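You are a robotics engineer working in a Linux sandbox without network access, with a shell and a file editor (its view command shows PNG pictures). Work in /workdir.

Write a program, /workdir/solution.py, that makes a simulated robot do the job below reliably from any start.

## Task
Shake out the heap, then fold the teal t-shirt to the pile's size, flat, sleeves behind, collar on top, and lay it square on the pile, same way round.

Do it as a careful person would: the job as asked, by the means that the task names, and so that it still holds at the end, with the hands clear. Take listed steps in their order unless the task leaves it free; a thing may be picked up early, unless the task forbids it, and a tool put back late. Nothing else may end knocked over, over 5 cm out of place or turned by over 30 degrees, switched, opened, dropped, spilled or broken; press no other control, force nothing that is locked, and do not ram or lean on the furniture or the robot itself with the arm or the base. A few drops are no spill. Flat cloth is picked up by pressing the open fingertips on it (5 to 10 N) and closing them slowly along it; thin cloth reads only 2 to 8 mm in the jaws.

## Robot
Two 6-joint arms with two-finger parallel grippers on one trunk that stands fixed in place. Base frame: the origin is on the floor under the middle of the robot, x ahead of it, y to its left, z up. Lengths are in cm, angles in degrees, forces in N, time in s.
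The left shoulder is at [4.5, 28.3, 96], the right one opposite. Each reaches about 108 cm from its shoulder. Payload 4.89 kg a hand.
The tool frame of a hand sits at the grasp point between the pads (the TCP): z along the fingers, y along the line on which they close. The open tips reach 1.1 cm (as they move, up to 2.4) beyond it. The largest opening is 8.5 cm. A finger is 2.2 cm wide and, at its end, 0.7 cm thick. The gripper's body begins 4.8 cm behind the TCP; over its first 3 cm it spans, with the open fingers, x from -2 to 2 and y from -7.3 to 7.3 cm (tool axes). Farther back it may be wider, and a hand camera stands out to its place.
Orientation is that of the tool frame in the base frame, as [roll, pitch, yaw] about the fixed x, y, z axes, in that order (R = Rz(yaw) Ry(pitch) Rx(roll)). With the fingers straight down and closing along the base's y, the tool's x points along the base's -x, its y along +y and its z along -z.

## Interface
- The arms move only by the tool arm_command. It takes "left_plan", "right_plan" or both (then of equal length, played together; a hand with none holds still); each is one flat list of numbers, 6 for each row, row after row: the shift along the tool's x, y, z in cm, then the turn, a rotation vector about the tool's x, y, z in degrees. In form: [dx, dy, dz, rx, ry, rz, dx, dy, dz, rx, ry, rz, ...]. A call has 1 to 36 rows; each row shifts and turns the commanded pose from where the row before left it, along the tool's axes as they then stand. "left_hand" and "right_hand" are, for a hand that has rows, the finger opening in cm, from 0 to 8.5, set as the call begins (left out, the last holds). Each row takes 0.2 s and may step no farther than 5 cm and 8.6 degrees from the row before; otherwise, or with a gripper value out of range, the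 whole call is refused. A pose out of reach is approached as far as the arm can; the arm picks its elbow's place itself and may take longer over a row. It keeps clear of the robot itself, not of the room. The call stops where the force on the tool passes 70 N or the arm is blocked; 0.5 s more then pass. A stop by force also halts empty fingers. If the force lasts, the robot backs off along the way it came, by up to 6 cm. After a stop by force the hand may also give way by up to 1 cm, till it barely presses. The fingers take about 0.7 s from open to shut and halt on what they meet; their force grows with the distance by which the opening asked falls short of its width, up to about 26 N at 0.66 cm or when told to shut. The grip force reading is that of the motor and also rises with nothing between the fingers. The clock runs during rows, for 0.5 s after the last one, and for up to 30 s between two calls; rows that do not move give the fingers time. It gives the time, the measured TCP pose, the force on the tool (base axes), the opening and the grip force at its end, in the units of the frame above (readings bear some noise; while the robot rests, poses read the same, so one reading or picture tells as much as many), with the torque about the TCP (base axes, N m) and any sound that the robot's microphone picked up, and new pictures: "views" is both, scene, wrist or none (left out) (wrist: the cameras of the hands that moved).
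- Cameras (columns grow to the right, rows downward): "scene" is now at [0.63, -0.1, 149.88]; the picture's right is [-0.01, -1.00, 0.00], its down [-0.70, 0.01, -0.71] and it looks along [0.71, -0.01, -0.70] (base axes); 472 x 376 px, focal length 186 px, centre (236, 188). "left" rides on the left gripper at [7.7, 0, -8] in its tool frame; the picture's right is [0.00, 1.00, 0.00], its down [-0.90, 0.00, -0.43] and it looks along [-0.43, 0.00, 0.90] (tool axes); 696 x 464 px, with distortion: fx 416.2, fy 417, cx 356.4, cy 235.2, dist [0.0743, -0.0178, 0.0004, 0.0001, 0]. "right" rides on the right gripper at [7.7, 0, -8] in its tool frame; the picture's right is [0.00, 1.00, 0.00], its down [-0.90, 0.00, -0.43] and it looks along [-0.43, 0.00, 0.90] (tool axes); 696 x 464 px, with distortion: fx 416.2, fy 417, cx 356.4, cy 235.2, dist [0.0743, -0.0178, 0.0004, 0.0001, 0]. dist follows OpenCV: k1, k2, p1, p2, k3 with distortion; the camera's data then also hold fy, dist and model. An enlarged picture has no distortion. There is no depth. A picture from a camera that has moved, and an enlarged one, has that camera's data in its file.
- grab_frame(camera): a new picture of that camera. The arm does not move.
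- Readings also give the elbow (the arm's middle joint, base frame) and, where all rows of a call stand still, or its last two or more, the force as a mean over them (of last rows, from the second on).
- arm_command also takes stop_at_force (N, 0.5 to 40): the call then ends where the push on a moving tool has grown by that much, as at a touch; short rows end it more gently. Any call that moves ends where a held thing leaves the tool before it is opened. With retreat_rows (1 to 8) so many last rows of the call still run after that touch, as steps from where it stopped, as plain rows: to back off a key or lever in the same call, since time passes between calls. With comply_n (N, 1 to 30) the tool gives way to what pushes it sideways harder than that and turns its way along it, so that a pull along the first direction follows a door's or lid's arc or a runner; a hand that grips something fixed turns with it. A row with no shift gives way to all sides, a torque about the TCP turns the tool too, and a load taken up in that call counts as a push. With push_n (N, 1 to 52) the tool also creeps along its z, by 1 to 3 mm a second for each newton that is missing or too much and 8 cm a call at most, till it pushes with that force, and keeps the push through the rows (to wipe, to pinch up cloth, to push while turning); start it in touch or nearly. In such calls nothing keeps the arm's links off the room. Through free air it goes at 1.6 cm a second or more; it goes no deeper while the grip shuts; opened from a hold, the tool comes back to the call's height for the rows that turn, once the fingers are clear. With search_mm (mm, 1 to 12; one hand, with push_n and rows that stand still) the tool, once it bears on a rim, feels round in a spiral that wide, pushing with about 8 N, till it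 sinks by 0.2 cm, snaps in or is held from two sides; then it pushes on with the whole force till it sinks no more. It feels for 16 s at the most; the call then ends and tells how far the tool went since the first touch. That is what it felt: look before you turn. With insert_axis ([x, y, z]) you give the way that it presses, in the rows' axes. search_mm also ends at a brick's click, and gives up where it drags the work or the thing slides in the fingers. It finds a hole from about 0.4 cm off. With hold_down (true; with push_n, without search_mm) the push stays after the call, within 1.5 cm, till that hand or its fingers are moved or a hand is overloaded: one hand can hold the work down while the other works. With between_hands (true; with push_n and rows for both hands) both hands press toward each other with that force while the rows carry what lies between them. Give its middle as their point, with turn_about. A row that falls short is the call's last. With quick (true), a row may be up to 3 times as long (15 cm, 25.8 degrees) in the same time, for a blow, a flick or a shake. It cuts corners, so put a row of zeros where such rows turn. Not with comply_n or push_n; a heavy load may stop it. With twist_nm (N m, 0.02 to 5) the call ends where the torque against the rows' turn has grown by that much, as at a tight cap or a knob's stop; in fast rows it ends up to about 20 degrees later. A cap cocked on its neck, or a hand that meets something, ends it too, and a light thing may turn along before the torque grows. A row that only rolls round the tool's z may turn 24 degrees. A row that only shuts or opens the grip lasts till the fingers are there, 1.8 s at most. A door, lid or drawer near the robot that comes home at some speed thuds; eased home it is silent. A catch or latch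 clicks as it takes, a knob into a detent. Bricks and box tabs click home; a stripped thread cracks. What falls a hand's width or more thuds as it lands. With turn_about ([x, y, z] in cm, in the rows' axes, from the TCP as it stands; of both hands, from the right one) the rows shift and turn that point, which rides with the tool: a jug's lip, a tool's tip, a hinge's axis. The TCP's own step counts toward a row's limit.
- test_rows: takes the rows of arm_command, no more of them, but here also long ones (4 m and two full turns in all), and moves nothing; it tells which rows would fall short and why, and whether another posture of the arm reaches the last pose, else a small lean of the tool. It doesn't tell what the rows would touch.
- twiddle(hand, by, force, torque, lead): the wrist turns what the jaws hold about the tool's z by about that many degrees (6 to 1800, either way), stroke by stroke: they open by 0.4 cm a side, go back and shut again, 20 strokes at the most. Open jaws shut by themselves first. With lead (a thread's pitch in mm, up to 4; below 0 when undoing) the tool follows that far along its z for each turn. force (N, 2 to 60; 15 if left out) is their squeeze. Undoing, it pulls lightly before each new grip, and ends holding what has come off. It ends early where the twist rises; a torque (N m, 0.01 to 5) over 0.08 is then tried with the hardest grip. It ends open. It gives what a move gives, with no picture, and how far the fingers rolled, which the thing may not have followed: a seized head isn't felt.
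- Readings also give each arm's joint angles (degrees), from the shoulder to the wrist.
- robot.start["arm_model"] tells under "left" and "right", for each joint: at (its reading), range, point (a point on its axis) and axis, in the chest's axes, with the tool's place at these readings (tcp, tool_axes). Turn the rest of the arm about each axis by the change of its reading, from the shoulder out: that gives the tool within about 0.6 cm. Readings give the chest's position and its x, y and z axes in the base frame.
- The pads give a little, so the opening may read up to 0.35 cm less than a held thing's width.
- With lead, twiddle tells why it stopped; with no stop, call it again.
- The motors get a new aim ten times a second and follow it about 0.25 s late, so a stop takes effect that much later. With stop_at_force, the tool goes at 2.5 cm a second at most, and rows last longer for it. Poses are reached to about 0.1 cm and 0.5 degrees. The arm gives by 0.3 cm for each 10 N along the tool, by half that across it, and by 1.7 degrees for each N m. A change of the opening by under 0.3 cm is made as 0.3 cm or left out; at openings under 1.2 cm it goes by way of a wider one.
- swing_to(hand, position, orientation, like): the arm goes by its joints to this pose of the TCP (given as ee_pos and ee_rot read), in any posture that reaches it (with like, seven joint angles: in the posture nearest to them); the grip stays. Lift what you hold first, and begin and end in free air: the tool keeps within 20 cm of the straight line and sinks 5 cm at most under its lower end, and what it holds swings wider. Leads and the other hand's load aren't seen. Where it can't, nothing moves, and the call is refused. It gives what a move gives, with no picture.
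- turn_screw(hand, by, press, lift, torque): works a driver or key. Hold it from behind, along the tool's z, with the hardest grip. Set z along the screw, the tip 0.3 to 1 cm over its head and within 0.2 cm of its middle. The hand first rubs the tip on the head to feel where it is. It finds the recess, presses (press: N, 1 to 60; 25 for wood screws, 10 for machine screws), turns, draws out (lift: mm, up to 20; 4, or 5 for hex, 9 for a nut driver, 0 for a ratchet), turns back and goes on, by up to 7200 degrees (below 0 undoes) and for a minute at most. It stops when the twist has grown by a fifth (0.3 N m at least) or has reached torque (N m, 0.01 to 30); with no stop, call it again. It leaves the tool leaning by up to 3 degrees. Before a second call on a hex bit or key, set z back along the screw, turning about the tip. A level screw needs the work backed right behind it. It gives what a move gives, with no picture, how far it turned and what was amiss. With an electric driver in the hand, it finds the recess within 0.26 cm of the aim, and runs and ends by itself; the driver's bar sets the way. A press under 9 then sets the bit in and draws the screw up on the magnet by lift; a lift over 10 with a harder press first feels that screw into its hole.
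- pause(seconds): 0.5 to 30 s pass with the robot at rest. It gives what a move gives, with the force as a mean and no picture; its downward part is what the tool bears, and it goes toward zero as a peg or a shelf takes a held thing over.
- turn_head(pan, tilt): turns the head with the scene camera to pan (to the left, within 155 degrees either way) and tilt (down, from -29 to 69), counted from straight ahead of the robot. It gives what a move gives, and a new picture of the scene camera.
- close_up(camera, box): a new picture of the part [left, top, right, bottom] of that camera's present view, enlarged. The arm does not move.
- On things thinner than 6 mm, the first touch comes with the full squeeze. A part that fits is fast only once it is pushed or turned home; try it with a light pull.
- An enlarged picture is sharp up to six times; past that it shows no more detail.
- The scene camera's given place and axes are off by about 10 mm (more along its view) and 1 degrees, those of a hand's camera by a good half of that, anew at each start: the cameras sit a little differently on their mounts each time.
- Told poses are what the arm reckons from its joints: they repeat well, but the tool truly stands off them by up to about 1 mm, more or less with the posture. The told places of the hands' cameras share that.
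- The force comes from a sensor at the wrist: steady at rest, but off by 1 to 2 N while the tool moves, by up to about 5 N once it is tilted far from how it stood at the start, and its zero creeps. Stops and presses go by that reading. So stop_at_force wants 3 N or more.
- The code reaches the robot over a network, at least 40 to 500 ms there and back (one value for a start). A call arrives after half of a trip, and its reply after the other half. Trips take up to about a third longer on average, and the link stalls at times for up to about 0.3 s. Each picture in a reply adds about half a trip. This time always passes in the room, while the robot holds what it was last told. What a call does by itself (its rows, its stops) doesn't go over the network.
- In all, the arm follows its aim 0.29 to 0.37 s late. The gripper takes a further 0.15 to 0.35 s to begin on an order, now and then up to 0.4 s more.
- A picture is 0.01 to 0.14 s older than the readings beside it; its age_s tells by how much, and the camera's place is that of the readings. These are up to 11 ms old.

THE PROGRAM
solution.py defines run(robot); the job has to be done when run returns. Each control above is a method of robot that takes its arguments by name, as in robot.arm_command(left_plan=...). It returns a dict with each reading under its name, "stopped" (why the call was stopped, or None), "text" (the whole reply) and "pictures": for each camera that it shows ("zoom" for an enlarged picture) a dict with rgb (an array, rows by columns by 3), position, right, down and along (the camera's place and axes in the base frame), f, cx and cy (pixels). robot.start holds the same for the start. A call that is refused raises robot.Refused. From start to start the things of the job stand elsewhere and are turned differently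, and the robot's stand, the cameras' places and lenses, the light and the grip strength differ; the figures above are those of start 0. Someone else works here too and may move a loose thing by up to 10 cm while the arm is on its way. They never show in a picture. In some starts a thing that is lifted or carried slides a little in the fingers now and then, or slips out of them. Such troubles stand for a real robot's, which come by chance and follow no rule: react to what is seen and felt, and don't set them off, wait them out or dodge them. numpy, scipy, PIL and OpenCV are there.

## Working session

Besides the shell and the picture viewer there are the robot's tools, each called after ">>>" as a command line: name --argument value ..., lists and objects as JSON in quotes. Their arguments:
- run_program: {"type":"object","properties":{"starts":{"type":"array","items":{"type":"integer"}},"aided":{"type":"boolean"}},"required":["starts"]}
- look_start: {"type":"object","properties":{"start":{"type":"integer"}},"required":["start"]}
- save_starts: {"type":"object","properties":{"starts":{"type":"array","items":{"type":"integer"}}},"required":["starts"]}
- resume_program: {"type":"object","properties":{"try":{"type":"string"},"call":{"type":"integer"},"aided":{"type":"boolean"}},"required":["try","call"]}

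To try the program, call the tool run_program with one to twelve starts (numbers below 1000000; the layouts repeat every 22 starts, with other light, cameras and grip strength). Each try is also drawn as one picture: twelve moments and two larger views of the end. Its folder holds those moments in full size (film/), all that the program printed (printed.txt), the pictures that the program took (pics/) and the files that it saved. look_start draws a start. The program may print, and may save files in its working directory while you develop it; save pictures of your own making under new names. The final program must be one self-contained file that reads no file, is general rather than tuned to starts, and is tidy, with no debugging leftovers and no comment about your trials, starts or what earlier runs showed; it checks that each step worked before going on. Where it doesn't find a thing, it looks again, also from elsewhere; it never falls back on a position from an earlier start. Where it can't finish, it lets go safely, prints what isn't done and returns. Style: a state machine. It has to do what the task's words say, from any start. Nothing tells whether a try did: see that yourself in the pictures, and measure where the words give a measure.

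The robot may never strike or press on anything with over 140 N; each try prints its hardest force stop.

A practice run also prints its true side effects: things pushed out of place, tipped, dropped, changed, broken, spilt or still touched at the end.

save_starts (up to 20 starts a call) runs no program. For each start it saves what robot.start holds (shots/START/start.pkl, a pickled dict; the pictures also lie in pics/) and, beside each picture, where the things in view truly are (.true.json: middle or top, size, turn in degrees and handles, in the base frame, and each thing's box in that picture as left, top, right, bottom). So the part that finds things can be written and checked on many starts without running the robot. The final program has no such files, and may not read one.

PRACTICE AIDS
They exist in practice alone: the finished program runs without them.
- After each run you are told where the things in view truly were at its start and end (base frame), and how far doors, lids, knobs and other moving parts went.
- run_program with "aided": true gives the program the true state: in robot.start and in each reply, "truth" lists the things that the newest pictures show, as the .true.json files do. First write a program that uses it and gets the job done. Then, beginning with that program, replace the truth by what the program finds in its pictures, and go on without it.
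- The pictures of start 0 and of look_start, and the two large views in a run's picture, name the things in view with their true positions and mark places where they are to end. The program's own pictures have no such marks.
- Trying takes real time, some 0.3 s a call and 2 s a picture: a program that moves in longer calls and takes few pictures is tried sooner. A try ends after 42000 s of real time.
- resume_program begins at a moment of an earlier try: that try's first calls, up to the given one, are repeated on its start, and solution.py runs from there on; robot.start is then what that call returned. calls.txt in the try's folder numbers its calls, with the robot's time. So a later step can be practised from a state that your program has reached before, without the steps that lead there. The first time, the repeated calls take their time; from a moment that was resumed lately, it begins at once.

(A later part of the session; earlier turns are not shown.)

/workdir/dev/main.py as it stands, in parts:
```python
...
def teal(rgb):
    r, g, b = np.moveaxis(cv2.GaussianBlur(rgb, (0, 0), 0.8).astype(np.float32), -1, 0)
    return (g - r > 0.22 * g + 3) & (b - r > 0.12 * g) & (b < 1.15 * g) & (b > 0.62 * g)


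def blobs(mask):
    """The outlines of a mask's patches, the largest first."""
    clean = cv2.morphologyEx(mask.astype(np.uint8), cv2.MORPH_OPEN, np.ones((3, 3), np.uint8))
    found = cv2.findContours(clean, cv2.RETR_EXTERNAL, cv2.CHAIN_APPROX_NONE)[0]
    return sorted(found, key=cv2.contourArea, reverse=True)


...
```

```bash
cd /workdir; sed -n 345,525p dev/main.py
```

```text
    clean = cv2.morphologyEx(mask.astype(np.uint8), cv2.MORPH_OPEN, np.ones((3, 3), np.uint8))
    found = cv2.findContours(clean, cv2.RETR_EXTERNAL, cv2.CHAIN_APPROX_NONE)[0]
    return sorted(found, key=cv2.contourArea, reverse=True)


def resampled(line, step):
    run = np.r_[0, np.cumsum(np.linalg.norm(np.diff(line, axis=0), axis=1))]
    return np.stack([np.interp(np.arange(0, run[-1], step), run, c) for c in line.T], 1)


# ---------------------------------------------------------------- garments

def pattern_rim():
    """Points round the whole pattern, and the outward direction at each."""
    points = resampled(np.vstack([PATTERN, PATTERN[-2::-1] * [1, -1]]), 0.8)
    along = np.roll(points, -1, 0) - np.roll(points, 1, 0)
    return points, along[:, ::-1] * [1, -1] / np.linalg.norm(along, axis=1, keepdims=True)


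RIM, RIM_OUT = pattern_rim()
WHOLE = np.ones(len(RIM), bool)
HEM = RIM[:, 0] < -28
YOKE = {s: (RIM[:, 0] > -20) & (s * RIM[:, 1] > -13) & ((RIM[:, 0] > -6) | (s * RIM[:, 1] > 0))
        for s in (1, -1)}
FLANK = {s: s * RIM[:, 1] > np.where(RIM[:, 0] > -20, -6, 0) for s in (1, -1)}


class Shape:
    """A garment's outline in a plan."""

    STEP = 0.25

    def __init__(self, plan, blob):
        self.plan = plan
        self.mask = cv2.drawContours(np.zeros(plan.rgb.shape[:2], np.uint8), [blob], 0, 1, -1)
        self.inner = plan.place(np.argwhere(self.mask))
        self.area, self.middle = len(self.inner) / plan.SCALE ** 2, self.inner.mean(0)
        inside, outside = (cv2.distanceTransform(m, cv2.DIST_L2, 5) for m in (self.mask, 1 - self.mask))
        self.depths = np.where(self.mask, inside - 0.5, 0.5 - outside) / plan.SCALE
        rim = gaussian_filter1d(plan.place(blob[:, 0, ::-1]), 1.5, axis=0, mode="wrap")
        self.rim = resampled(np.vstack([rim, rim[:1]]), self.STEP)
        if cv2.contourArea(np.float32(self.rim), oriented=True) < 0:
            self.rim = self.rim[::-1]

    def depth(self, points):
        """How far inside the outline the points lie."""
        cells = np.moveaxis(self.plan.cell(np.atleast_2d(points)), -1, 0)
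        return map_coordinates(self.depths, cells, order=1, mode="nearest")

    def corners(self):
        """The outline's sharp points, each with the direction in which it points."""
        n = int(3 / self.STEP)
        a, b = self.rim - np.roll(self.rim, n, 0), np.roll(self.rim, -n, 0) - self.rim
        turn = np.degrees(np.arctan2(a[:, 0] * b[:, 1] - a[:, 1] * b[:, 0], (a * b).sum(1)))
        sharp = (turn >= min(40, turn.max())) & (turn == maximum_filter1d(turn, 2 * n, mode="wrap"))
        return [(self.rim[i], unit(unit(a[i]) - unit(b[i]))) for i in np.flatnonzero(sharp)]

    def inside(self, point, out):
        """The place for a pinch at the edge that faces `out` near `point`."""
        line = point + np.outer(np.arange(5, -8, -0.1), out)
        deep = np.flatnonzero(self.depth(line) > 0)
        if not len(deep):
            raise Trouble("an edge of the shirt is not where it should be")
        return line[deep[0]] - INSET * out

    def fit(self, part):
        """Lays a part of the pattern on the outline; returns the mean misfit and the frame."""
        points = np.vstack([RIM[part], RIM[part] - 1.5 * RIM_OUT[part]])
        wanted = np.repeat([0, 1.4], part.sum())

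        def misfit(x):
            return self.depth(Frame(x[:2], x[2]).world(points)) - wanted

        def cost(x):
            return np.minimum(abs(misfit(x)), 3).mean()

        anchors = [p * [1, s] for p in (CUFF_TOP, HEM_CORNER) for s in (1, -1)
                   if np.linalg.norm(RIM[part] - p * [1, s], axis=1).min() < 1]
        seeds = [[*Frame(corner, angle).world(-anchor), angle] for corner, _ in self.corners()
                 for anchor in anchors for angle in range(0, 360, 8)]
        best = min((least_squares(misfit, seed, loss="cauchy", f_scale=0.6, diff_step=1e-4).x
                    for seed in sorted(seeds, key=cost)[:4]), key=cost)
        return cost(best), Frame(best[:2], best[2])

    def shows_print(self):
        """Whether the print that marks the shirt's front is in sight."""
        rgb = self.plan.rgb.astype(float)
        cloth = np.median(rgb[self.mask > 0], axis=0)
        pale = (self.depths > 0.8) & (rgb[..., 0] > cloth[1]) & (rgb[..., 2] > cloth[1])
        return pale.sum() / self.plan.SCALE ** 2 > 1

    def box(self, toward=None):
        """Frame, length and width of a folded garment; its collar end has the blunter corners."""
        def lopsided(angle):
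            frame = Frame(self.middle, angle)
            return abs(self.depth(frame.world(frame.local(self.rim) * [1, -1]))).mean()

        _, size, angle = cv2.minAreaRect(np.float32(self.rim))
        angle = toward if toward is not None else angle + 90 * (size[1] > size[0])
        frame = Frame(self.middle, min(angle + np.arange(-12, 12.1, 0.5), key=lopsided))
        low, high = frame.local(self.rim).min(0), frame.local(self.rim).max(0)
        middle = (low + high) / 2
        turned = toward is None and middle[0] < 0
        return Frame(frame.world(middle), frame.angle + 180 * turned), *(high - low)


def find_shirt(view, z):
    plan = Plan(view, z)
    found = blobs(teal(plan.rgb))
    if not found or cv2.contourArea(found[0]) < 80 * plan.SCALE ** 2:
        return None
    return Shape(plan, found[0])


def find_pile(view, z):
    """The top shirt of the pile: a plain, strongly coloured oblong."""
    plan = Plan(view, z)
    hue, saturation, value = np.moveaxis(
        cv2.cvtColor(cv2.GaussianBlur(plan.rgb, (0, 0), 0.8), cv2.COLOR_RGB2HSV).astype(int), -1, 0)
    coloured = (saturation > 125) & (value > 45) & ~teal(plan.rgb)
    for blob in blobs(coloured)[:4]:
        if cv2.contourArea(blob) > 200 * plan.SCALE ** 2:
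            patch = Shape(plan, blob).mask > 0
            same = abs((hue - np.median(hue[patch]) + 90) % 180 - 90) < 7
            for top in blobs(coloured & patch & same)[:1]:
                shape = Shape(plan, top)
                _, length, width = shape.box()
                if shape.area > max(200, 0.82 * length * width) and 1.05 < length / width < 1.5:
                    return shape
    return None


# ---------------------------------------------------------------- the job

class Job:
    """The state machine: each state does one step, checks it and returns the next state."""

    def __init__(self, robot):
        self.arms = Arms(robot)
        self.mounts = self.table = self.front = None
        self.pile = self.pile_size = self.pile_top = None
        self.shape = self.frame = self.corner = self.last_lay = None

    # -- looking

    @staticmethod
    def overhead(hand, xy, z):
        """The pose from which the hand's camera looks straight down at xy."""
        yaw = arm_heading(hand, np.array(xy)) - 158 * SIDE[hand]
        return pose(xy + 2.5 * direction(yaw), z, yaw, -25 * direction(yaw))

    def picture(self, hand):
        view = self.arms.call("grab_frame", camera=hand)["pictures"][hand]
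        return remounted(view, self.mounts[hand]) if self.mounts else view

    def go_overhead(self):
        self.arms.move({"left": [self.overhead("left", (78, 11), 128)],
                        "right": [self.overhead("right", (78, -30), 128)]},
                       quick=True, rest=1, opening=8.5)

    def park(self, hand):
        self.arms.move({hand: [pose((54, 36 * SIDE[hand]), self.table + 32)]}, quick=True)

    def see_shirt(self, height=0.4):
        self.go_overhead()
        for hand in HANDS:
            self.shape = find_shirt(self.picture(hand), self.table + height)
            if self.shape:
                return self.shape
        raise Trouble("the shirt is not in sight")

    def see_pile(self):
        """Measures the pile from two heights; the two views agree only at its own height."""
        for spot in ((78, -30), (76, -48), (80, -12)):
            self.arms.move({"right": [self.overhead("right", spot, 128)]}, quick=True, opening=8.5)
            far = self.picture("right")
            rough = find_pile(far, self.table + 3)
            if not rough:
                continue
            self.arms.move({"right": [self.overhead("right", rough.middle, self.table + 34)]},
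                           quick=True, rest=1)
```

```bash
cd /workdir; cut -c1-230 runs/013_start7/log.txt | sed -n 1,110p; head -70 runs/013_start7/calls.txt | cut -c1-100
```

```text
VARIANT 14.5 (-70, 'left') 15 30
===== survey
[1] t=1.9 real=1 l:[ 65.9  22.  116.    0.1  -0.1  -0. ] w8.53 f[-0.2, 0.2, 0.0] r:[ 66.1 -26.  116.   -0.2   0.1   0.1] w8.53 f[-0.5, -0.1, -0.2] 
[2] grab_frame {'camera': 'left'} {'own_corners': [[67.3, 2.1, 73.1], [70.9, 1.6, 73.2], [76.9, -6.7, 73.1], [68.4, 10.0, 73.1]], 'neck': [83.2, 0.8, 73.2], 'lies_open': 0.21, 'top_z': 84.5}
[3] grab_frame {'camera': 'right'} {'own_corners': [[67.3, 2.1, 73.1], [70.9, 1.6, 73.2], [76.9, -6.7, 73.1], [68.4, 10.0, 73.1]], 'neck': [83.2, 0.8, 73.2], 'lies_open': 0.21, 'top_z': 84.5}
[4] t=5.7 real=1 l:[ 78.   26.  116.  -90.1   0.3  -0.1] w8.53 f[-0.2, 0.0, 0.1] r:[ 78.  -30.  116.   90.1  -0.1  -0.2] w8.53 f[-0.4, -0.3, -0.5] 
[5] grab_frame {'camera': 'left'} {'own_corners': [[67.3, 2.1, 73.1], [70.9, 1.6, 73.2], [76.9, -6.7, 73.1], [68.4, 10.0, 73.1]], 'neck': [83.2, 0.8, 73.2], 'lies_open': 0.21, 'top_z': 84.5}
[6] grab_frame {'camera': 'right'} {'own_corners': [[67.3, 2.1, 73.1], [70.9, 1.6, 73.2], [76.9, -6.7, 73.1], [68.4, 10.0, 73.1]], 'neck': [83.2, 0.8, 73.2], 'lies_open': 0.21, 'top_z': 84.5}
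[7] t=9.5 real=1 l:[  75.6   10.5  128.  -171.8   24.5    3.6] w8.53 f[0.3, 0.0, 1.7] r:[ 75.7 -29.  128.  157.1  23.   -9.6] w8.53 f[0.3, -0.1, 0.3] 
[8] grab_frame {'camera': 'left'} {'own_corners': [[67.3, 2.1, 73.1], [70.9, 1.6, 73.2], [76.9, -6.7, 73.1], [68.4, 10.0, 73.1]], 'neck': [83.2, 0.8, 73.2], 'lies_open': 0.21, 'top_z': 84.5}
[9] grab_frame {'camera': 'right'} {'own_corners': [[67.3, 2.1, 73.1], [70.9, 1.6, 73.2], [76.9, -6.7, 73.1], [68.4, 10.0, 73.1]], 'neck': [83.2, 0.8, 73.2], 'lies_open': 0.21, 'top_z': 84.5}
[10] t=14.6 real=2 r:[ 75.7 -29.  128.  157.   23.   -9.6] w8.53 f[0.1, -0.2, 0.4] 
[11] grab_frame {'camera': 'right'} {'own_corners': [[67.3, 2.1, 73.1], [70.9, 1.6, 73.2], [76.9, -6.7, 73.1], [68.4, 10.0, 73.1]], 'neck': [83.2, 0.8, 73.2], 'lies_open': 0.21, 'top_z': 84.5}
[12] t=17.5 real=1 r:[ 77.7 -26.4 107.  158.8  23.5  -9.1] w8.53 f[-0.3, -0.2, 0.9] 
[13] grab_frame {'camera': 'right'} {'own_corners': [[67.3, 2.1, 73.1], [70.9, 1.6, 73.2], [76.9, -6.7, 73.1], [68.4, 10.0, 73.1]], 'neck': [83.2, 0.8, 73.2], 'lies_open': 0.21, 'top_z': 84.5}
PILE 72.92088584822235 60.514022823891445 [ 80.1 -27.3] -20.5 [21.9 18. ] 76.96 {'name': 'folded small t-shirt', 'centre': [80.0, -27.6, 76.1], 'size': [18.9, 22.9, 2.1], 'yaw': -112.0, 'tilt': 0, 'foot_top_z': [75.1, 77.2]}
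===== look
[14] t=20.4 real=1 l:[  75.5   10.6  128.  -171.2   24.6    3.9] w8.53 f[0.2, 0.0, 1.4] r:[ 75.7 -29.  128.  157.3  23.   -9.9] w8.53 f[0.6, 0.1, 0.3] 
[15] grab_frame {'camera': 'left'} {'own_corners': [[67.3, 2.1, 73.1], [70.9, 1.6, 73.2], [76.9, -6.7, 73.1], [68.4, 10.0, 73.1]], 'neck': [83.2, 0.8, 73.2], 'lies_open': 0.21, 'top_z': 84.5}
SEE area 302 print True
===== shake_out
[16] t=23.9 real=2 r:[ 54.  -35.8 104.9  -0.3   0.1   0.4] w8.53 f[0.0, -0.5, -0.4] 
[17] t=26.4 real=1 l:[ 77.7  -5.6  88.8 -84.8   0.2   0.1] w3.0 f[-0.1, 0.6, 0.2] 
[18] t=28.3 real=7 l:[ 77.6  -5.6  73.8 -84.3   0.   -0.3] w3.0 f[0.0, 0.2, 0.7] 
[19] t=29.8 real=15 l:[ 77.6  -5.6  73.3 -84.3   0.   -0.2] w3.0 f[0.1, 0.0, 3.6] 
[20] t=36.0 real=110 l:[ 77.7  -5.6  73.3 -84.3  -0.2  -0.1] w0.44 f[-0.7, -0.2, 7.0] 
[21] t=39.9 real=61 l:[ 80.9   3.  129.6 -85.   28.3  -9.5] w0.36 f[0.3, 1.7, -0.6] 
[22] t=43.2 real=35 l:[ 80.8   3.1 129.7 -85.   28.4  -9.5] w0.36 f[0.2, 1.5, -0.4] 
[23] close_up {'camera': 'scene', 'box': [150, 70, 338, 220]} {'own_corners': [[85.3, 7.0, 81.3], [75.6, 5.6, 97.0], [80.7, 1.8, 129.2], [77.0, 1.2, 83.1]], 'neck': [80.3, 8.6, 105.7], 'lies_open': 0.1, 'top_z': 130.7}
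[24] grab_frame {'camera': 'scene'} {'own_corners': [[85.4, 7.1, 81.3], [75.6, 5.3, 96.9], [80.7, 1.8, 129.2], [77.3, 0.9, 83.1]], 'neck': [80.3, 8.4, 105.6], 'lies_open': 0.1, 'top_z': 130.7}
[25] t=48.6 real=52 l:[ 64.5  34.9 103.6 -84.4   0.1  -0.1] w0.36 f[0.3, -0.2, -0.2] r:[ 64.5  -5.  102.7   0.3  -0.2  -0.2] w8.53 f[-0.1, -0.2, -0.2] 
[26] grab_frame {'camera': 'right'} {'own_corners': [[83.0, 13.9, 73.5], [67.1, 26.9, 73.2], [64.2, 33.5, 102.9], [71.4, 10.6, 73.1]], 'neck': [64.4, 32.2, 78.9], 'lies_open': 0.27, 'top_z': 104.3}
[27] t=51.6 real=33 r:[ 82.2  15.   89.  -27.2  20.7  -7.9] w3.0 f[0.0, -0.1, 1.4] 
[28] t=53.5 real=25 r:[ 82.1  15.2  73.8 -26.8  17.8  -8.9] w3.0 f[-0.1, -0.1, 1.3] 
[29] t=55.1 real=20 r:[ 82.1  15.2  73.7 -26.8  17.9  -8.7] w3.0 f[-0.8, -0.5, 5.5] 
[30] t=58.4 real=50 r:[ 82.2  15.2  73.7 -26.9  17.9  -8.5] w0.4 f[-0.6, -0.1, 7.4] 
[31] t=63.3 real=68 l:[ 78.   29.9 114.9 -84.4   0.1   0. ] w0.36 f[-0.5, -0.1, -0.1] r:[ 78.  -15.7 114.7 -27.1  -0.1  -0.5] w0.4 f[0.2, 0.9, -0.7] 
[32] t=65.5 real=29 l:[ 78.   31.1 114.9 -84.4   0.1  -0.1] w0.36 f[-0.4, -1.2, -0.1] r:[ 78.1 -17.3 114.9 -26.7  -0.2   0.1] w0.4 f[-0.2, 1.5, -1.3] 
[33] t=66.9 real=17 l:[ 78.   32.3 114.9 -84.4   0.1  -0.1] w0.36 f[-0.1, -2.1, -0.3] r:[ 78.  -18.4 114.9 -27.2   0.3   0.2] w0.4 f[0.2, 2.0, -0.7] 
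[34] t=69.6 real=30 l:[ 77.9  32.3 114.9 -84.4  -0.2  -0.2] w0.36 f[-0.5, -1.7, -0.5] r:[ 77.9 -18.4 114.9 -27.2   0.3   0.2] w0.4 f[0.1, 1.5, -0.5] 
[35] close_up {'camera': 'scene', 'box': [150, 70, 338, 220]} {'own_corners': [[79.1, -18.8, 114.2], [77.7, 2.9, 97.6], [77.3, 30.5, 115.2], [75.4, -6.2, 86.8]], 'neck': [77.8, 18.3, 93.5], 'lies_open': 0.15, 'top_z': 116.8}
[36] t=75.9 real=67 l:[ 62.6  32.   74.5 -84.5   0.1   0.2] w0.36 f[0.1, -0.7, 0.7] r:[ 62.4 -18.1  74.5 -26.7  -0.1  -0. ] w0.4 f[0.6, 1.0, 0.1] 
[37] close_up {'camera': 'scene', 'box': [150, 70, 338, 220]} {'own_corners': [[63.4, -18.5, 73.8], [79.1, 2.7, 74.0], [61.9, 30.1, 74.6], [88.5, -7.0, 73.6]], 'neck': [82.0, 17.8, 73.2], 'lies_open': 0.64, 'top_z': 76.7}
[38] t=78.5 real=22 l:[ 62.6  31.9  74.4 -84.6  -0.    0.2] w3.57 f[0.3, 0.1, 0.4] r:[ 62.4 -18.1  74.4 -26.7  -0.1  -0. ] w3.53 f[0.1, 0.2, -0.1] 
[39] t=80.3 real=8 l:[ 62.6  31.9  86.5 -84.5  -0.    0.2] w3.57 f[0.0, 0.0, -0.3] r:[ 62.4 -18.1  86.5 -26.7  -0.1  -0. ] w3.53 f[-0.5, -0.4, -0.4] 
===== look
[40] t=83.6 real=2 l:[  75.6   10.7  128.  -171.4   24.7    3.5] w8.53 f[-0.3, 0.5, 1.7] r:[  75.8  -29.   127.9 -203.1   22.9   -9.8] w8.53 f[0.1, -0.2, -0.2] 
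[41] grab_frame {'camera': 'left'} {'own_corners': [[62.3, -17.4, 74.2], [79.0, 3.4, 73.8], [60.5, 30.5, 74.0], [87.7, -6.9, 73.7]], 'neck': [82.2, 18.4, 73.2], 'lies_open': 0.65, 'top_z': 76.5}
SEE area 943 print False
FIT 201 1.39 [84.  18.2] 33.2
FIT 72 0.89 [67.2 31.6] 99.6
FIT 73 0.63 [85.4 15.4] 26.8
FIT 73 0.26 [83.5 18.6] 33.4
===== lay_by_shoulders
[42] t=87.3 real=2 l:[ 70.3  26.4  88.9 -31.6  -0.2   0.3] w3.0 f[-0.5, 0.0, 0.5] r:[85.5  3.5 88.9 98.5  4.8  1.7] w3.04 f[0.4, -0.4, -0.3] 
[43] t=89.3 real=4 l:[ 70.4  26.2  73.7 -31.6   0.1  -0.3] w3.0 f[-0.8, 0.6, 0.8] r:[85.5  3.4 73.8 98.5 -0.3  0.2] w3.04 f[-0.1, -0.4, 0.4] 
[44] t=90.8 real=12 l:[ 70.4  26.2  73.3 -31.6   0.1  -0.3] w3.0 f[-0.2, 0.1, 0.5] r:[85.5  3.4 73.3 98.5 -0.3  0.2] w3.04 f[-0.4, -0.4, 2.0] 
[45] t=96.9 real=111 l:[ 70.4  26.1  73.2 -31.7   0.3  -0.3] w0.4 f[-0.9, 0.5, 6.6] r:[85.5  3.4 73.4 98.5 -0.3  0.3] w0.36 f[-1.4, -0.7, 7.3] 
[46] t=100.3 real=45 l:[ 74.   25.8 115.  -65.1  -0.    0.1] w0.36 f[-0.5, -0.7, -1.1] r:[ 73.9  -1.7 115.1  64.3   2.    0.6] w0.36 f[-0.2, 0.4, -0.7] 
[47] t=103.2 real=32 l:[ 74.   25.8 115.1 -65.    0.    0.1] w0.36 f[-0.1, -0.4, -0.3] r:[ 73.8  -1.7 115.1  64.4   2.    0.6] w0.36 f[-0.6, 0.7, -0.5] 
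[48] close_up {'camera': 'scene', 'box': [150, 70, 338, 220]} {'own_corners': [[70.3, -3.2, 78.7], [70.5, 24.8, 79.5], [78.2, 29.5, 108.3], [76.7, -7.1, 109.3]], 'neck': [78.8, 12.8, 113.7], 'lies_open': 0.18, 'top_z': 116.3}
[49] t=109.7 real=68 l:[ 96.3  25.6  74.1 -65.5   0.5  -0.2] w0.36 f[-0.1, -0.5, 0.4] r:[96.5 -1.9 74.2 64.6 16.   4.8] w0.36 f[-0.5, -0.5, 0.3] 
[50] close_up {'camera': 'scene', 'box': [150, 70, 338, 220]} {'own_corners': [[60.1, -4.2, 74.2], [60.3, 25.7, 74.5], [90.9, 31.9, 73.1], [90.1, -7.6, 73.1]], 'neck': [101.5, 12.5, 73.8], 'lies_open': 0.92, 'top_z': 75.9}
[51] grab_frame {'camera': 'left'} {'own_corners': [[60.1, -4.2, 74.2], [60.3, 25.7, 74.5], [90.9, 31.9, 73.1], [90.1, -7.6, 73.1]], 'neck': [101.5, 12.5, 73.8], 'lies_open': 0.92, 'top_z': 75.9}
[52] grab_frame {'camera': 'right'} {'own_corners': [[60.1, -4.2, 74.2], [60.3, 25.7, 74.5], [90.9, 31.9, 73.1], [90.1, -7.6, 73.1]], 'neck': [101.5, 12.5, 73.8], 'lies_open': 0.92, 'top_z': 75.9}
[53] t=113.5 real=22 l:[ 96.3  25.6  74.  -65.5   0.6  -0.2] w3.49 f[-0.1, 0.0, 0.2] r:[96.5 -1.9 74.2 64.6 16.2  4.7] w3.53 f[0.2, -0.3, 0.1] 
[54] t=115.4 real=13 l:[ 96.2  25.6  86.1 -65.6   3.6  -0.2] w3.49 f[0.4, -0.2, 0.0] r:[93.1 -2.8 85.6 64.5 16.3  4.8] w3.57 f[-0.2, -0.2, 0.1] 
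===== look
[55] t=118.3 real=1 l:[  75.3   10.6  128.  -171.5   24.9    3.5] w8.53 f[-0.3, 0.7, 1.6] r:[ 75.7 -29.  128.  156.8  23.2  -9.7] w8.48 f[0.1, 0.2, 0.3] 
[56] grab_frame {'camera': 'left'} {'own_corners': [[60.1, -4.3, 74.2], [60.3, 25.7, 74.5], [90.9, 31.9, 73.1], [90.1, -7.6, 73.1]], 'neck': [102.5, 12.7, 73.2], 'lies_open': 0.94, 'top_z': 75.9}
SEE area 1413 print False
FIT 201 0.82 [103.1  12.3] 0.9
FIT 72 0.31 [101.5  11.7] 0.3
===== lay_by_hem
[57] t=122.7 real=2 l:[ 61.7  24.4  89.  -89.6  -0.    0.4] w2.96 f[-0.2, -0.1, 0.4] r:[61.5 -1.4 88.8 90.4 -0.3 -0. ] w2.96 f[0.2, -0.5, -0.2] 
[58] t=125.5 real=10 l:[ 61.7  24.2  73.7 -89.6   0.2  -0.1] w2.96 f[0.0, -0.1, 0.2] r:[61.6 -1.3 73.8 90.5 -0.  -0. ] w2.96 f[0.1, 0.1, 0.0] 
[59] t=127.0 real=12 l:[ 61.7  24.2  73.2 -89.6   0.2  -0.1] w2.96 f[0.3, 0.3, 0.8] r:[61.6 -1.3 73.3 90.5  0.1  0. ] w2.96 f[-0.7, -0.5, 3.2] 
[60] t=133.2 real=75 l:[ 61.8  24.1  73.2 -89.6   0.5  -0.2] w0.36 f[1.0, 0.5, 7.1] r:[61.7 -1.3 73.3 90.4  0.4  0. ] w0.36 f[0.3, -0.3, 6.6] 
[61] t=136.7 real=37 l:[ 74.4  25.  120.  -89.6  -0.4   0.1] w0.36 f[-0.2, -0.1, 0.3] r:[ 74.1  -0.9 119.9  90.4   8.1   3.1] w0.32 f[0.1, -0.4, -0.6] 
[62] t=139.8 real=27 l:[ 74.3  24.9 120.  -89.6  -0.3   0.1] w0.36 f[-0.3, -0.3, -0.2] r:[ 74.1  -0.9 120.   90.4   8.3   3.1] w0.32 f[-0.5, -0.6, -0.1] 
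[63] close_up {'camera': 'scene', 'box': [150, 70, 338, 220]} {'own_corners': [[73.6, -3.9, 120.4], [74.2, 26.2, 120.6], [71.5, 29.4, 86.7], [72.1, -4.8, 85.9]], 'neck': [74.9, 14.7, 79.2], 'lies_open': 0.12, 'top_z': 121.5}
[64] t=146.7 real=65 l:[ 62.9  24.8  74.3 -89.6   0.1  -0.1] w0.36 f[0.6, 0.2, 0.5] r:[62.9 -1.1 74.3 90.5 -0.   0.3] w0.32 f[0.3, -0.5, 0.0] 
[65] close_up {'camera': 'scene', 'box': [150, 70, 338, 220]} {'own_corners': [[62.7, -4.2, 74.8], [62.7, 26.0, 74.9], [90.4, 27.7, 73.1], [92.7, -4.2, 73.1]], 'neck': [96.8, 14.4, 73.2], 'lies_open': 0.84, 'top_z': 76.3}
[66] grab_frame {'camera': 'left'} {'own_corners': [[62.7, -4.2, 74.8], [62.7, 26.0, 74.9], [90.4, 27.7, 73.1], [92.7, -4.2, 73.1]], 'neck': [96.8, 14.4, 73.2], 'lies_open': 0.84, 'top_z': 76.3}
[67] grab_frame {'camera': 'right'} {'own_corners': [[62.7, -4.2, 74.8], [62.7, 26.0, 74.9], [90.4, 27.7, 73.1], [92.7, -4.2, 73.1]], 'neck': [96.8, 14.4, 73.2], 'lies_open': 0.84, 'top_z': 76.3}
[68] t=150.8 real=20 l:[ 62.8  24.8  74.3 -89.6  -0.1  -0.1] w3.57 f[0.5, 0.2, 0.6] r:[62.9 -1.1 74.3 90.5 -0.1  0.2] w3.53 f[0.0, -0.4, 0.2] 
[69] t=152.5 real=11 l:[ 62.9  24.8  86.3 -89.6   0.   -0.1] w3.57 f[0.3, 0.4, -0.7] r:[62.9 -1.1 86.3 90.5 -0.   0.3] w3.53 f[-0.4, -0.1, -0.3] 
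===== look
[70] t=155.3 real=1 l:[  75.6   10.7  127.9 -171.7   24.6    3.7] w8.53 f[0.1, -0.2, 1.5] r:[ 75.8 -28.8 128.  157.1  22.9 -10.2] w8.53 f[0.1, -0.1, 0.2] 
[71] grab_frame {'camera': 'left'} {'own_corners': [[61.8, -4.5, 73.8], [60.3, 25.9, 74.1], [90.4, 27.7, 73.1], [92.7, -4.2, 73.1]], 'neck': [96.8, 14.4, 73.2], 'lies_open': 0.86, 'top_z': 76.3}
SEE area 1304 print False
FIT 201 1.23 [103.1  13.5] 1.9
FIT 73 0.88 [63.  22.3] 153.6
FIT 73 1.05 [64.   1.3] -148.6
===== shake_out
[72] t=159.2 real=2 l:[ 54.   36.  105.    0.3  -0.    0.1] w8.53 f[-0.2, -0.7, 0.3] 
[73] t=162.1 real=2 r:[97.2 -2.6 88.9 -9.9 24.4 -3.9] w2.96 f[-0.2, -0.5, 0.8] 
[74] t=164.0 real=5 r:[97.3 -2.7 73.8 -9.9 24.  -4. ] w2.96 f[0.1, -0.1, 1.5] 
[75] t=165.6 real=14 r:[97.4 -2.7 73.7 -9.9 24.  -4. ] w3.0 f[-1.8, -0.6, 5.5] 
[76] t=171.7 real=88 r:[97.6 -2.7 73.8 -9.9 23.7 -4.1] w0.44 f[-1.5, -0.7, 8.0] 
[77] t=175.9 real=46 r:[ 80.9   2.8 129.4 -10.1  31.3  13.1] w0.4 f[-0.1, -0.3, 0.0] 
[78] t=179.2 real=29 r:[ 81.    2.8 129.5 -10.1  31.4  13.1] w0.4 f[-0.1, -0.4, -1.1] 
[79] close_up {'camera': 'scene', 'box': [150, 70, 338, 220]} {'own_corners': [[85.5, -4.5, 97.1], [73.0, 4.5, 83.4], [78.7, 2.6, 88.2], [81.4, 1.7, 124.4]], 'neck': [86.0, 1.2, 112.3], 'lies_open': 0.13, 'top_z': 130.2}
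[80] grab_frame {'camera': 'scene'} {'own_corners': [[85.5, -4.5, 97.1], [73.2, 4.8, 83.4], [78.8, 2.7, 88.2], [81.4, 1.7, 124.4]], 'neck': [86.0, 1.3, 112.3], 'lies_open': 0.13, 'top_z': 130.2}
[81] t=184.0 real=32 l:[ 64.5  10.9 103.1   0.1   0.   -0.1] w8.53 f[-0.2, 0.5, 0.1] r:[ 64.5 -21.1 107.9 -10.    0.2  -0.1] w0.4 f[0.1, -0.4, -0.6] 
[82] grab_frame {'camera': 'left'} {'own_corners': [[60.1, -29.5, 76.2], [63.5, -9.3, 73.2], [68.8, -13.2, 73.1], [63.3, -22.5, 103.1]], 'neck': [65.1, -24.2, 90.5], 'lies_open': 0.16, 'top_z': 109.1}
[83] t=187.1 real=22 l:[  67.    -6.4   88.9 -112.8    0.1   -0. ] w2.96 f[0.1, 0.4, 0.1] 
[84] t=189.0 real=17 l:[  67.1   -6.4   73.8 -112.7    0.1   -0.1] w2.96 f[0.1, -0.2, 1.2] 
[85] t=190.5 real=15 l:[  67.1   -6.4   73.4 -112.7    0.1   -0.1] w2.96 f[0.3, 0.3, 2.8] 
[86] t=196.6 real=79 l:[  67.    -6.4   73.4 -112.7   -0.3   -0.2] w0.27 f[-0.5, 0.4, 6.2] 
1 1.9 s arm_command
2 2.4 s grab_frame
3 3.1 s grab_frame
4 5.7 s arm_command
5 6.2 s grab_frame
6 6.9 s grab_frame
7 9.5 s arm_command
8 9.9 s grab_frame
9 10.6 s grab_frame
10 14.6 s arm_command
11 15.1 s grab_frame
12 17.5 s arm_command
13 18.0 s grab_frame
14 20.4 s arm_command
15 20.9 s grab_frame
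16 23.9 s arm_command
17 26.4 s arm_command
18 28.3 s arm_command
19 29.8 s arm_command
20 36.0 s arm_command
21 39.9 s arm_command
22 43.2 s arm_command
23 43.7 s close_up
24 44.4 s grab_frame
25 48.6 s arm_command
26 49.0 s grab_frame
27 51.6 s arm_command
28 53.5 s arm_command
29 55.1 s arm_command
30 58.4 s arm_command
31 63.3 s arm_command
32 65.5 s arm_command
33 66.9 s arm_command
34 69.6 s arm_command
35 70.1 s close_up
36 75.9 s arm_command
37 76.3 s close_up
38 78.5 s arm_command
39 80.3 s arm_command
40 83.6 s arm_command
41 84.1 s grab_frame
42 87.3 s arm_command
43 89.3 s arm_command
44 90.8 s arm_command
45 96.9 s arm_command
46 100.3 s arm_command
47 103.2 s arm_command
48 103.7 s close_up
49 109.7 s arm_command
50 110.2 s close_up
51 110.9 s grab_frame
52 111.6 s grab_frame
53 113.5 s arm_command
54 115.4 s arm_command
55 118.3 s arm_command
56 118.8 s grab_frame
57 122.7 s arm_command
58 125.5 s arm_command
59 127.0 s arm_command
60 133.2 s arm_command
61 136.7 s arm_command
62 139.8 s arm_command
63 140.2 s close_up
64 146.7 s arm_command
65 147.1 s close_up
66 147.8 s grab_frame
67 148.6 s grab_frame
68 150.8 s arm_command
69 152.5 s arm_command
70 155.3 s arm_command
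```

```bash
cd /workdir; ls runs/013_start7 runs/013_start7/pics runs/013_start5; python3 - <<'E'
import cv2,numpy as np,glob
T=[]
for r,n in (('7','03'),('4',None),('5',None),('8',None)):
    print(sorted(glob.glob(f'runs/013_start{r}/plan_*')))
E
grep -n "=====\|SEE" runs/013_start{4,5,8,11}/log.txt | cut -c1-120
```

```text
runs/013_start5:
calls.txt
film
film.png
log.txt
pics
plan_01_look.png
plan_02_look.png
plan_03_look.png
plan_04_look.png
plan_05_look.png
plan_06_look.png
plan_07_end.png
printed.txt
solution.py

runs/013_start7:
calls.txt
film
film.png
log.txt
pics
plan_01_look.png
plan_02_look.png
plan_03_look.png
plan_04_look.png
plan_05_look.png
plan_06_end.png
printed.txt
solution.py

runs/013_start7/pics:
000_left.json
000_left.png
000_right.json
000_right.png
000_scene.json
000_scene.png
002_left.json
002_left.png
003_right.json
003_right.png
006_left.json
006_left.png
007_right.json
007_right.png
009_left.json
009_left.png
010_right.json
010_right.png
013_right.json
013_right.png
015_right.json
015_right.png
018_left.json
018_left.png
029_zoom.json
029_zoom.png
030_scene.json
030_scene.png
032_right.json
032_right.png
044_zoom.json
044_zoom.png
047_zoom.json
047_zoom.png
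052_left.json
052_left.png
062_zoom.json
062_zoom.png
065_zoom.json
065_zoom.png
066_left.json
066_left.png
067_right.json
067_right.png
072_left.json
072_left.png
081_zoom.json
081_zoom.png
084_zoom.json
084_zoom.png
085_left.json
085_left.png
087_right.json
087_right.png
091_left.json
091_left.png
102_zoom.json
102_zoom.png
103_scene.json
103_scene.png
105_left.json
105_left.png
114_zoom.json
114_zoom.png
116_zoom.json
116_zoom.png
121_left.json
121_left.png
['runs/013_start7/plan_01_look.png', 'runs/013_start7/plan_02_look.png', 'runs/013_start7/plan_03_look.png', 'runs/013_start7/plan_04_look.png', 'runs/013_start7/plan_05_look.png', 'runs/013_start7/plan_06_end.png']
['runs/013_start4/plan_01_look.png', 'runs/013_start4/plan_02_look.png', 'runs/013_start4/plan_03_look.png', 'runs/013_start4/plan_04_look.png', 'runs/013_start4/plan_05_look.png', 'runs/013_start4/plan_06_look.png', 'runs/013_start4/plan_07_end.png']
['runs/013_start5/plan_01_look.png', 'runs/013_start5/plan_02_look.png', 'runs/013_start5/plan_03_look.png', 'runs/013_start5/plan_04_look.png', 'runs/013_start5/plan_05_look.png', 'runs/013_start5/plan_06_look.png', 'runs/013_start5/plan_07_end.png']
['runs/013_start8/plan_01_look.png', 'runs/013_start8/plan_02_look.png', 'runs/013_start8/plan_03_look.png', 'runs/013_start8/plan_04_look.png', 'runs/013_start8/plan_05_look.png', 'runs/013_start8/plan_06_look.png', 'runs/013_start8/plan_07_end.png']
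runs/013_start4/log.txt:2:===== survey
runs/013_start4/log.txt:17:===== look
runs/013_start4/log.txt:20:SEE area 305 print True
runs/013_start4/log.txt:21:===== shake_out
runs/013_start4/log.txt:46:===== look
runs/013_start4/log.txt:49:SEE area 870 print False
runs/013_start4/log.txt:54:===== shake_out
runs/013_start4/log.txt:80:===== look
runs/013_start4/log.txt:83:SEE area 947 print False
runs/013_start4/log.txt:88:===== lay_by_shoulders
runs/013_start4/log.txt:102:===== look
runs/013_start4/log.txt:105:SEE area 1415 print False
runs/013_start4/log.txt:108:===== lay_by_hem
runs/013_start4/log.txt:122:===== look
runs/013_start4/log.txt:125:SEE area 1327 print False
runs/013_start4/log.txt:129:===== shake_out
runs/013_start4/log.txt:157:===== look
runs/013_start4/log.txt:160:SEE area 997 print False
runs/013_start5/log.txt:2:===== survey
runs/013_start5/log.txt:17:===== look
runs/013_start5/log.txt:20:SEE area 300 print True
runs/013_start5/log.txt:21:===== shake_out
runs/013_start5/log.txt:47:===== look
runs/013_start5/log.txt:50:SEE area 941 print False
runs/013_start5/log.txt:55:===== lay_by_shoulders
runs/013_start5/log.txt:69:===== look
runs/013_start5/log.txt:72:SEE area 1430 print False
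runs/013_start5/log.txt:75:===== lay_by_hem
runs/013_start5/log.txt:89:===== look
runs/013_start5/log.txt:92:SEE area 1250 print False
runs/013_start5/log.txt:96:===== shake_out
runs/013_start5/log.txt:120:===== look
runs/013_start5/log.txt:123:SEE area 506 print False
runs/013_start5/log.txt:124:===== shake_out
runs/013_start5/log.txt:147:===== look
runs/013_start5/log.txt:150:SEE area 821 print False
runs/013_start8/log.txt:2:===== survey
runs/013_start8/log.txt:17:===== look
runs/013_start8/log.txt:20:SEE area 299 print True
runs/013_start8/log.txt:21:===== shake_out
runs/013_start8/log.txt:45:===== look
runs/013_start8/log.txt:48:SEE area 931 print False
runs/013_start8/log.txt:53:===== shake_out
runs/013_start8/log.txt:79:===== look
runs/013_start8/log.txt:82:SEE area 962 print False
runs/013_start8/log.txt:87:===== lay_by_shoulders
runs/013_start8/log.txt:101:===== look
runs/013_start8/log.txt:104:SEE area 1403 print False
runs/013_start8/log.txt:107:===== lay_by_hem
runs/013_start8/log.txt:121:===== look
runs/013_start8/log.txt:124:SEE area 1254 print False
runs/013_start8/log.txt:128:===== shake_out
runs/013_start8/log.txt:153:===== look
runs/013_start8/log.txt:156:SEE area 1034 print False
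runs/013_start11/log.txt:2:===== survey
runs/013_start11/log.txt:17:===== look
runs/013_start11/log.txt:20:SEE area 309 print True
runs/013_start11/log.txt:21:===== shake_out
runs/013_start11/log.txt:48:===== look
runs/013_start11/log.txt:51:SEE area 980 print False
runs/013_start11/log.txt:56:===== lay_by_shoulders
runs/013_start11/log.txt:70:===== look
runs/013_start11/log.txt:73:SEE area 1398 print False
runs/013_start11/log.txt:76:===== lay_by_hem
runs/013_start11/log.txt:90:===== look
runs/013_start11/log.txt:93:SEE area 1273 print False
runs/013_start11/log.txt:97:===== shake_out
runs/013_start11/log.txt:123:===== look
runs/013_start11/log.txt:126:SEE area 980 print False
```

```bash
cd /workdir; python3 - <<'E'
import cv2,numpy as np
fs=['runs/013_start7/plan_03_look.png','runs/013_start4/plan_04_look.png','runs/013_start5/plan_03_look.png','runs/013_start11/plan_03_look.png']
T=[cv2.resize(cv2.imread(f)[110:370,130:430],None,fx=2,fy=2,interpolation=cv2.INTER_CUBIC) for f in fs]
a=np.vstack([np.hstack(T[:2]),np.hstack(T[2:])])
cv2.imwrite('pics/m.png',a)
Z=[cv2.imread('runs/013_start7/pics/'+n) for n in ('062_zoom.png','065_zoom.png','066_left.png','067_right.png')]
Z=[cv2.resize(z,(600,int(600*z.shape[0]/z.shape[1]))) for z in Z]
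cv2.imwrite('pics/m2.png',np.vstack([np.hstack(Z[:2]),np.hstack(Z[2:])]))
E
```

```text
(no output)
```

View /workdir/pics/m.png

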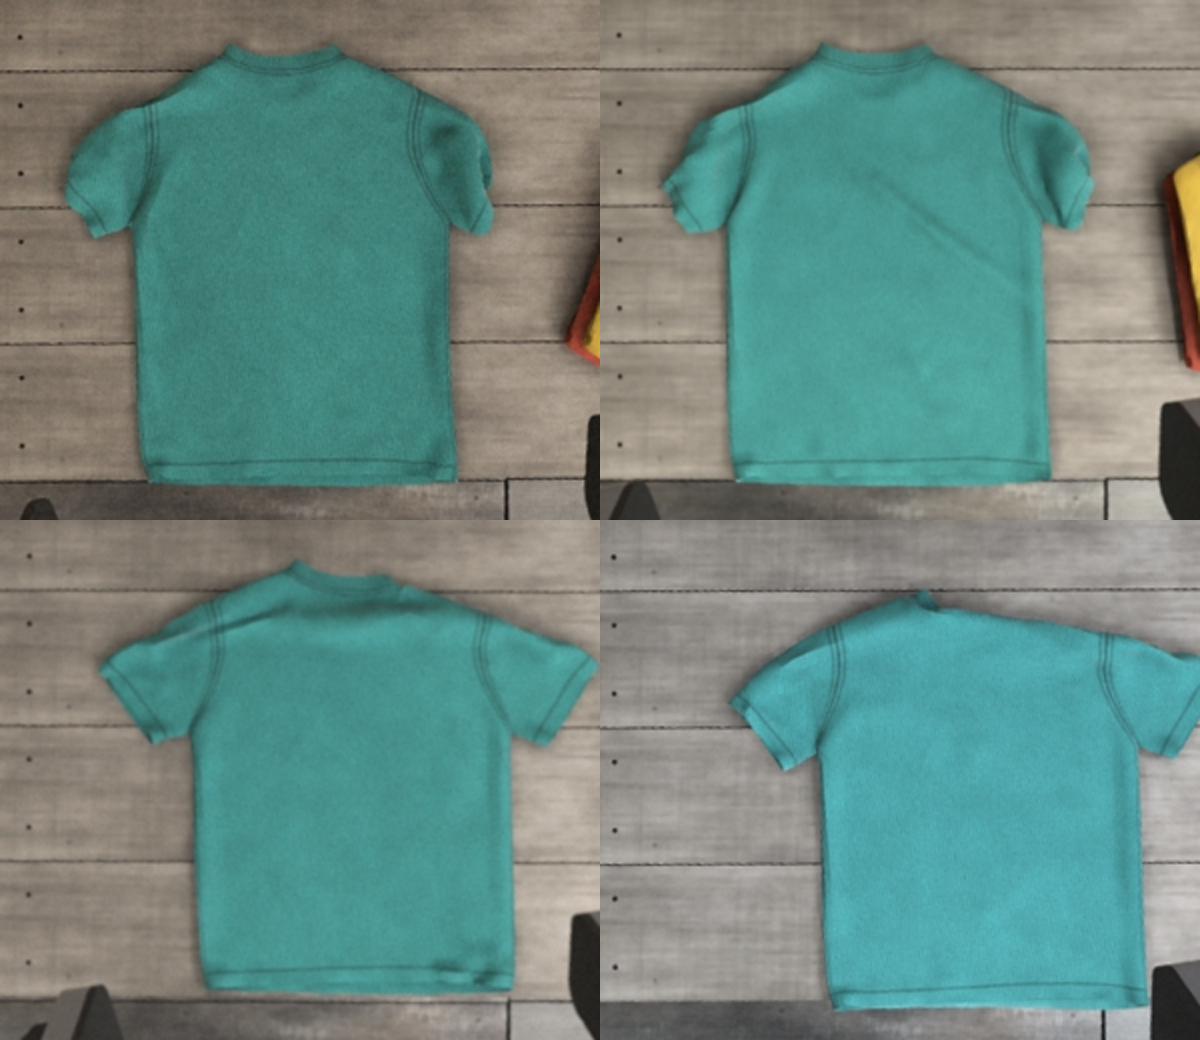

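View /workdir/pics/m2.png

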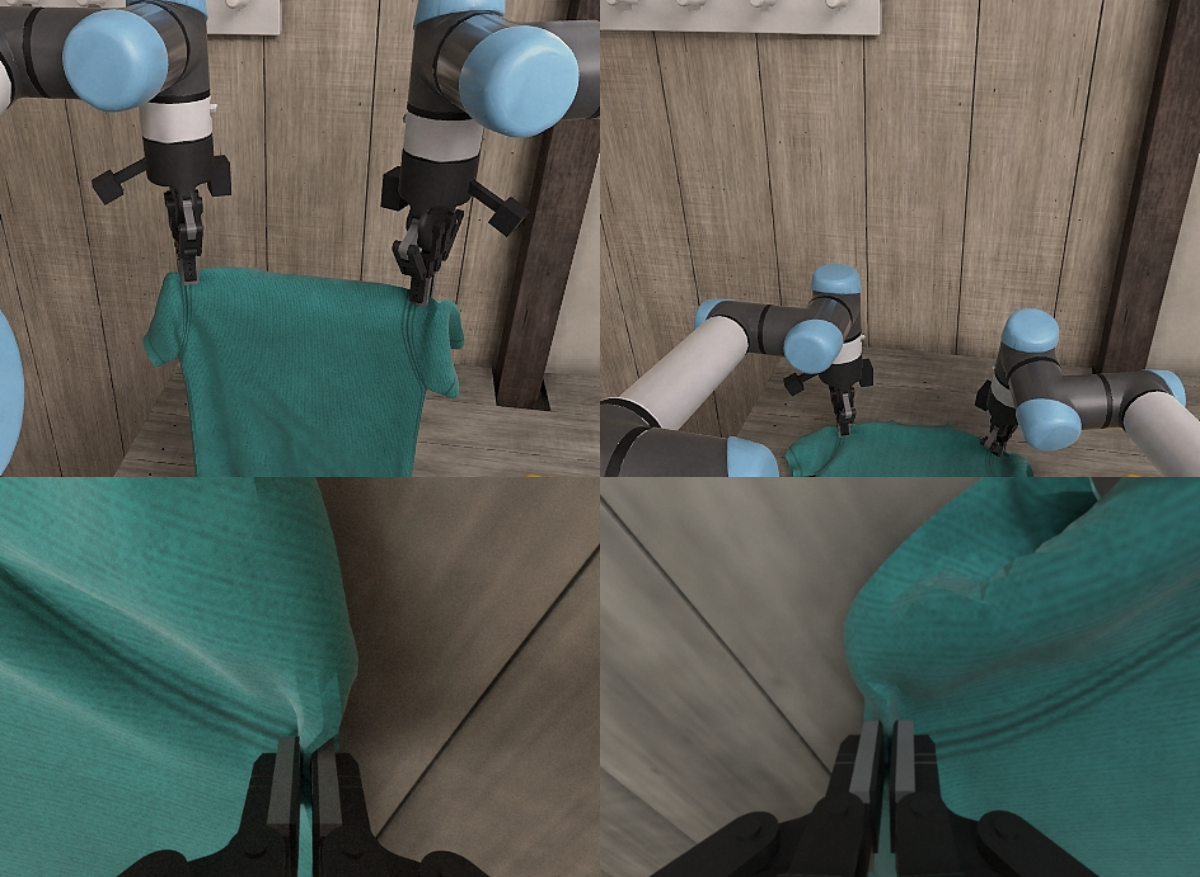

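```bash
cd /workdir; grep -n "=====\|TROUBLE\|scene'}" runs/013_start10/log.txt | cut -c1-260; for r in 0 1 2 3 4 5 6 7 8 9 10 11; do grep -A1 "grab_frame {'camera': 'scene'}" runs/013_start$r/log.txt | grep -v '^--' | paste - - | python3 -c "
import sys,re,ast
for l in sys.stdin:
    a,b=l.split('\t'); d=ast.literal_eval(a[a.index('} ')+2:]); 
    if not d.get('own_corners'): continue
    c=d['own_corners']; z=[p[2] for p in c]; i=z.index(min(z))
    m=re.findall(r'([lr]):\[([^\]]*)\]',b); zs=[(h,[float(x) for x in v.split()]) for h,v in m]
    g=[(h,v) for h,v in zs if abs(v[1])>15]
    if not g: print('?',b[:100]); continue
    h,v=g[0]; print($r,h,'held','ABCD'[z.index(max(z))],'low','ABCD'[i],c[i],'true',round(129.7-min(z),1),'est',round(v[2]-72.9+19+4*(h=='l'),1))
"; done
```

```text
2:===== survey
17:===== look
21:===== shake_out
30:[24] grab_frame {'camera': 'scene'} {'own_corners': [[75.2, 5.5, 103.0], [77.7, -2.0, 88.7], [81.6, 0.2, 90.4], [81.1, 3.7, 125.8]], 'neck': [82.8, 7.9, 110.8], 'lies_open': 0.11, 'top_z': 130.1}
33:TROUBLE the shirt's lower end is not in sight
34:===== let_go
41:===== look
45:===== shake_out
54:[43] grab_frame {'camera': 'scene'} {'own_corners': [[83.7, 5.1, 105.6], [77.4, -0.8, 91.9], [80.6, 1.2, 93.0], [81.4, 2.8, 128.8]], 'neck': [88.6, -0.7, 111.3], 'lies_open': 0.11, 'top_z': 130.6}
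57:TROUBLE the shirt's lower end is not in sight
58:===== let_go
65:===== look
69:===== shake_out
78:[62] grab_frame {'camera': 'scene'} {'own_corners': [[87.3, -0.3, 107.7], [75.6, 1.4, 91.8], [78.5, -0.3, 92.1], [81.8, 1.6, 128.3]], 'neck': [88.9, -3.2, 111.5], 'lies_open': 0.12, 'top_z': 131.5}
97:===== look
105:===== shake_out
114:[91] grab_frame {'camera': 'scene'} {'own_corners': [[79.5, -2.0, 101.2], [81.4, 2.3, 130.0], [77.5, -4.2, 94.2], [85.5, 9.0, 79.0]], 'neck': [79.8, 1.6, 85.2], 'lies_open': 0.14, 'top_z': 130.0}
131:===== look
139:===== lay_by_shoulders
153:===== look
0 r held D low B [77.3, -0.9, 88.5] true 41.2 est 42.7
0 l held B low D [83.8, -4.1, 80.1] true 49.6 est 54.0
0 r held A low C [70.5, 3.6, 82.0] true 47.7 est 54.3
0 l held D low B [79.3, -2.5, 80.6] true 49.1 est 54.1
1 l held C low D [72.9, 3.0, 91.8] true 37.9 est 45.8
1 l held C low A [73.8, 5.1, 83.0] true 46.7 est 53.9
1 r held A low C [76.2, 10.5, 79.5] true 50.2 est 54.1
2 r held D low B [78.9, -3.4, 89.4] true 40.3 est 44.6
2 l held B low D [83.1, -4.4, 80.5] true 49.2 est 54.0
2 r held D low B [82.7, 11.2, 84.3] true 45.4 est 47.6
3 l held C low A [83.5, 8.3, 80.7] true 49.0 est 53.8
3 l held B low D [84.4, -5.1, 78.9] true 50.8 est 54.0
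3 r held D low B [76.8, 4.8, 81.0] true 48.7 est 53.7
4 r held D low B [77.6, -3.1, 88.9] true 40.8 est 40.8
4 r held A low C [84.8, 8.0, 81.1] true 48.6 est 50.1
4 r held D low B [79.7, 1.9, 87.5] true 42.2 est 40.0
5 l held C low A [84.6, 7.5, 81.0] true 48.7 est 50.8
5 l held C low A [78.3, 9.0, 83.1] true 46.6 est 48.9
5 r held B low D [73.2, 0.1, 85.0] true 44.7 est 52.8
6 r held D low B [76.9, -2.5, 89.6] true 40.1 est 41.9
6 l held B low D [81.1, -5.2, 79.7] true 50.0 est 53.3
6 r held D low B [74.8, 5.1, 82.8] true 46.9 est 50.9
7 l held C low A [85.4, 7.1, 81.3] true 48.4 est 53.7
7 r held D low B [73.2, 4.8, 83.4] true 46.3 est 54.0
8 r held D low B [76.6, 0.5, 88.6] true 41.1 est 44.8
8 l held B low D [81.8, -4.1, 79.0] true 50.7 est 54.1
8 r held D low B [77.4, 7.2, 88.0] true 41.7 est 44.2
9 l held C low A [86.8, 7.9, 81.1] true 48.6 est 54.0
9 l held C low A [76.2, -5.9, 82.9] true 46.8 est 52.3
9 r held D low B [78.9, -4.0, 80.9] true 48.8 est 54.1
10 r held D low B [77.7, -2.0, 88.7] true 41.0 est 53.7
10 r held D low B [77.4, -0.8, 91.9] true 37.8 est 53.7
10 l held D low B [75.6, 1.4, 91.8] true 37.9 est 39.3
10 r held B low D [85.5, 9.0, 79.0] true 50.7 est 53.6
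11 l held C low A [86.9, 5.1, 80.8] true 48.9 est 48.8
11 r held D low B [75.7, 6.5, 88.9] true 40.8 est 43.9
```

```bash
cd /workdir; ls runs/013_start10/pics | grep png | head -24 | tr '\n' ' '; python3 - <<'E'
import cv2,numpy as np,glob,sys
sys.path.insert(0,'dev'); import main as M
T=[]
for r in (10,7,4,9):
    f=sorted(glob.glob(f'runs/013_start{r}/pics/*_scene.png'))[1]
    im=cv2.imread(f); m=M.teal(im[...,::-1].copy()); b=M.blobs(m)
    o=im.copy(); cv2.drawContours(o,b[:1],0,(0,0,255),1)
    T.append(cv2.resize(o[60:260,170:320],None,fx=2,fy=2))
cv2.imwrite('pics/m.png',np.hstack(T))
E
```

```text
000_left.png 000_right.png 000_scene.png 002_left.png 003_right.png 005_left.png 006_right.png 009_left.png 010_right.png 012_right.png 015_right.png 017_left.png 028_zoom.png 029_scene.png 031_left.png 034_zoom.png 035_left.png 036_right.png 041_left.png 051_zoom.png 052_scene.png 054_left.png 057_zoom.png 058_left.png 
```

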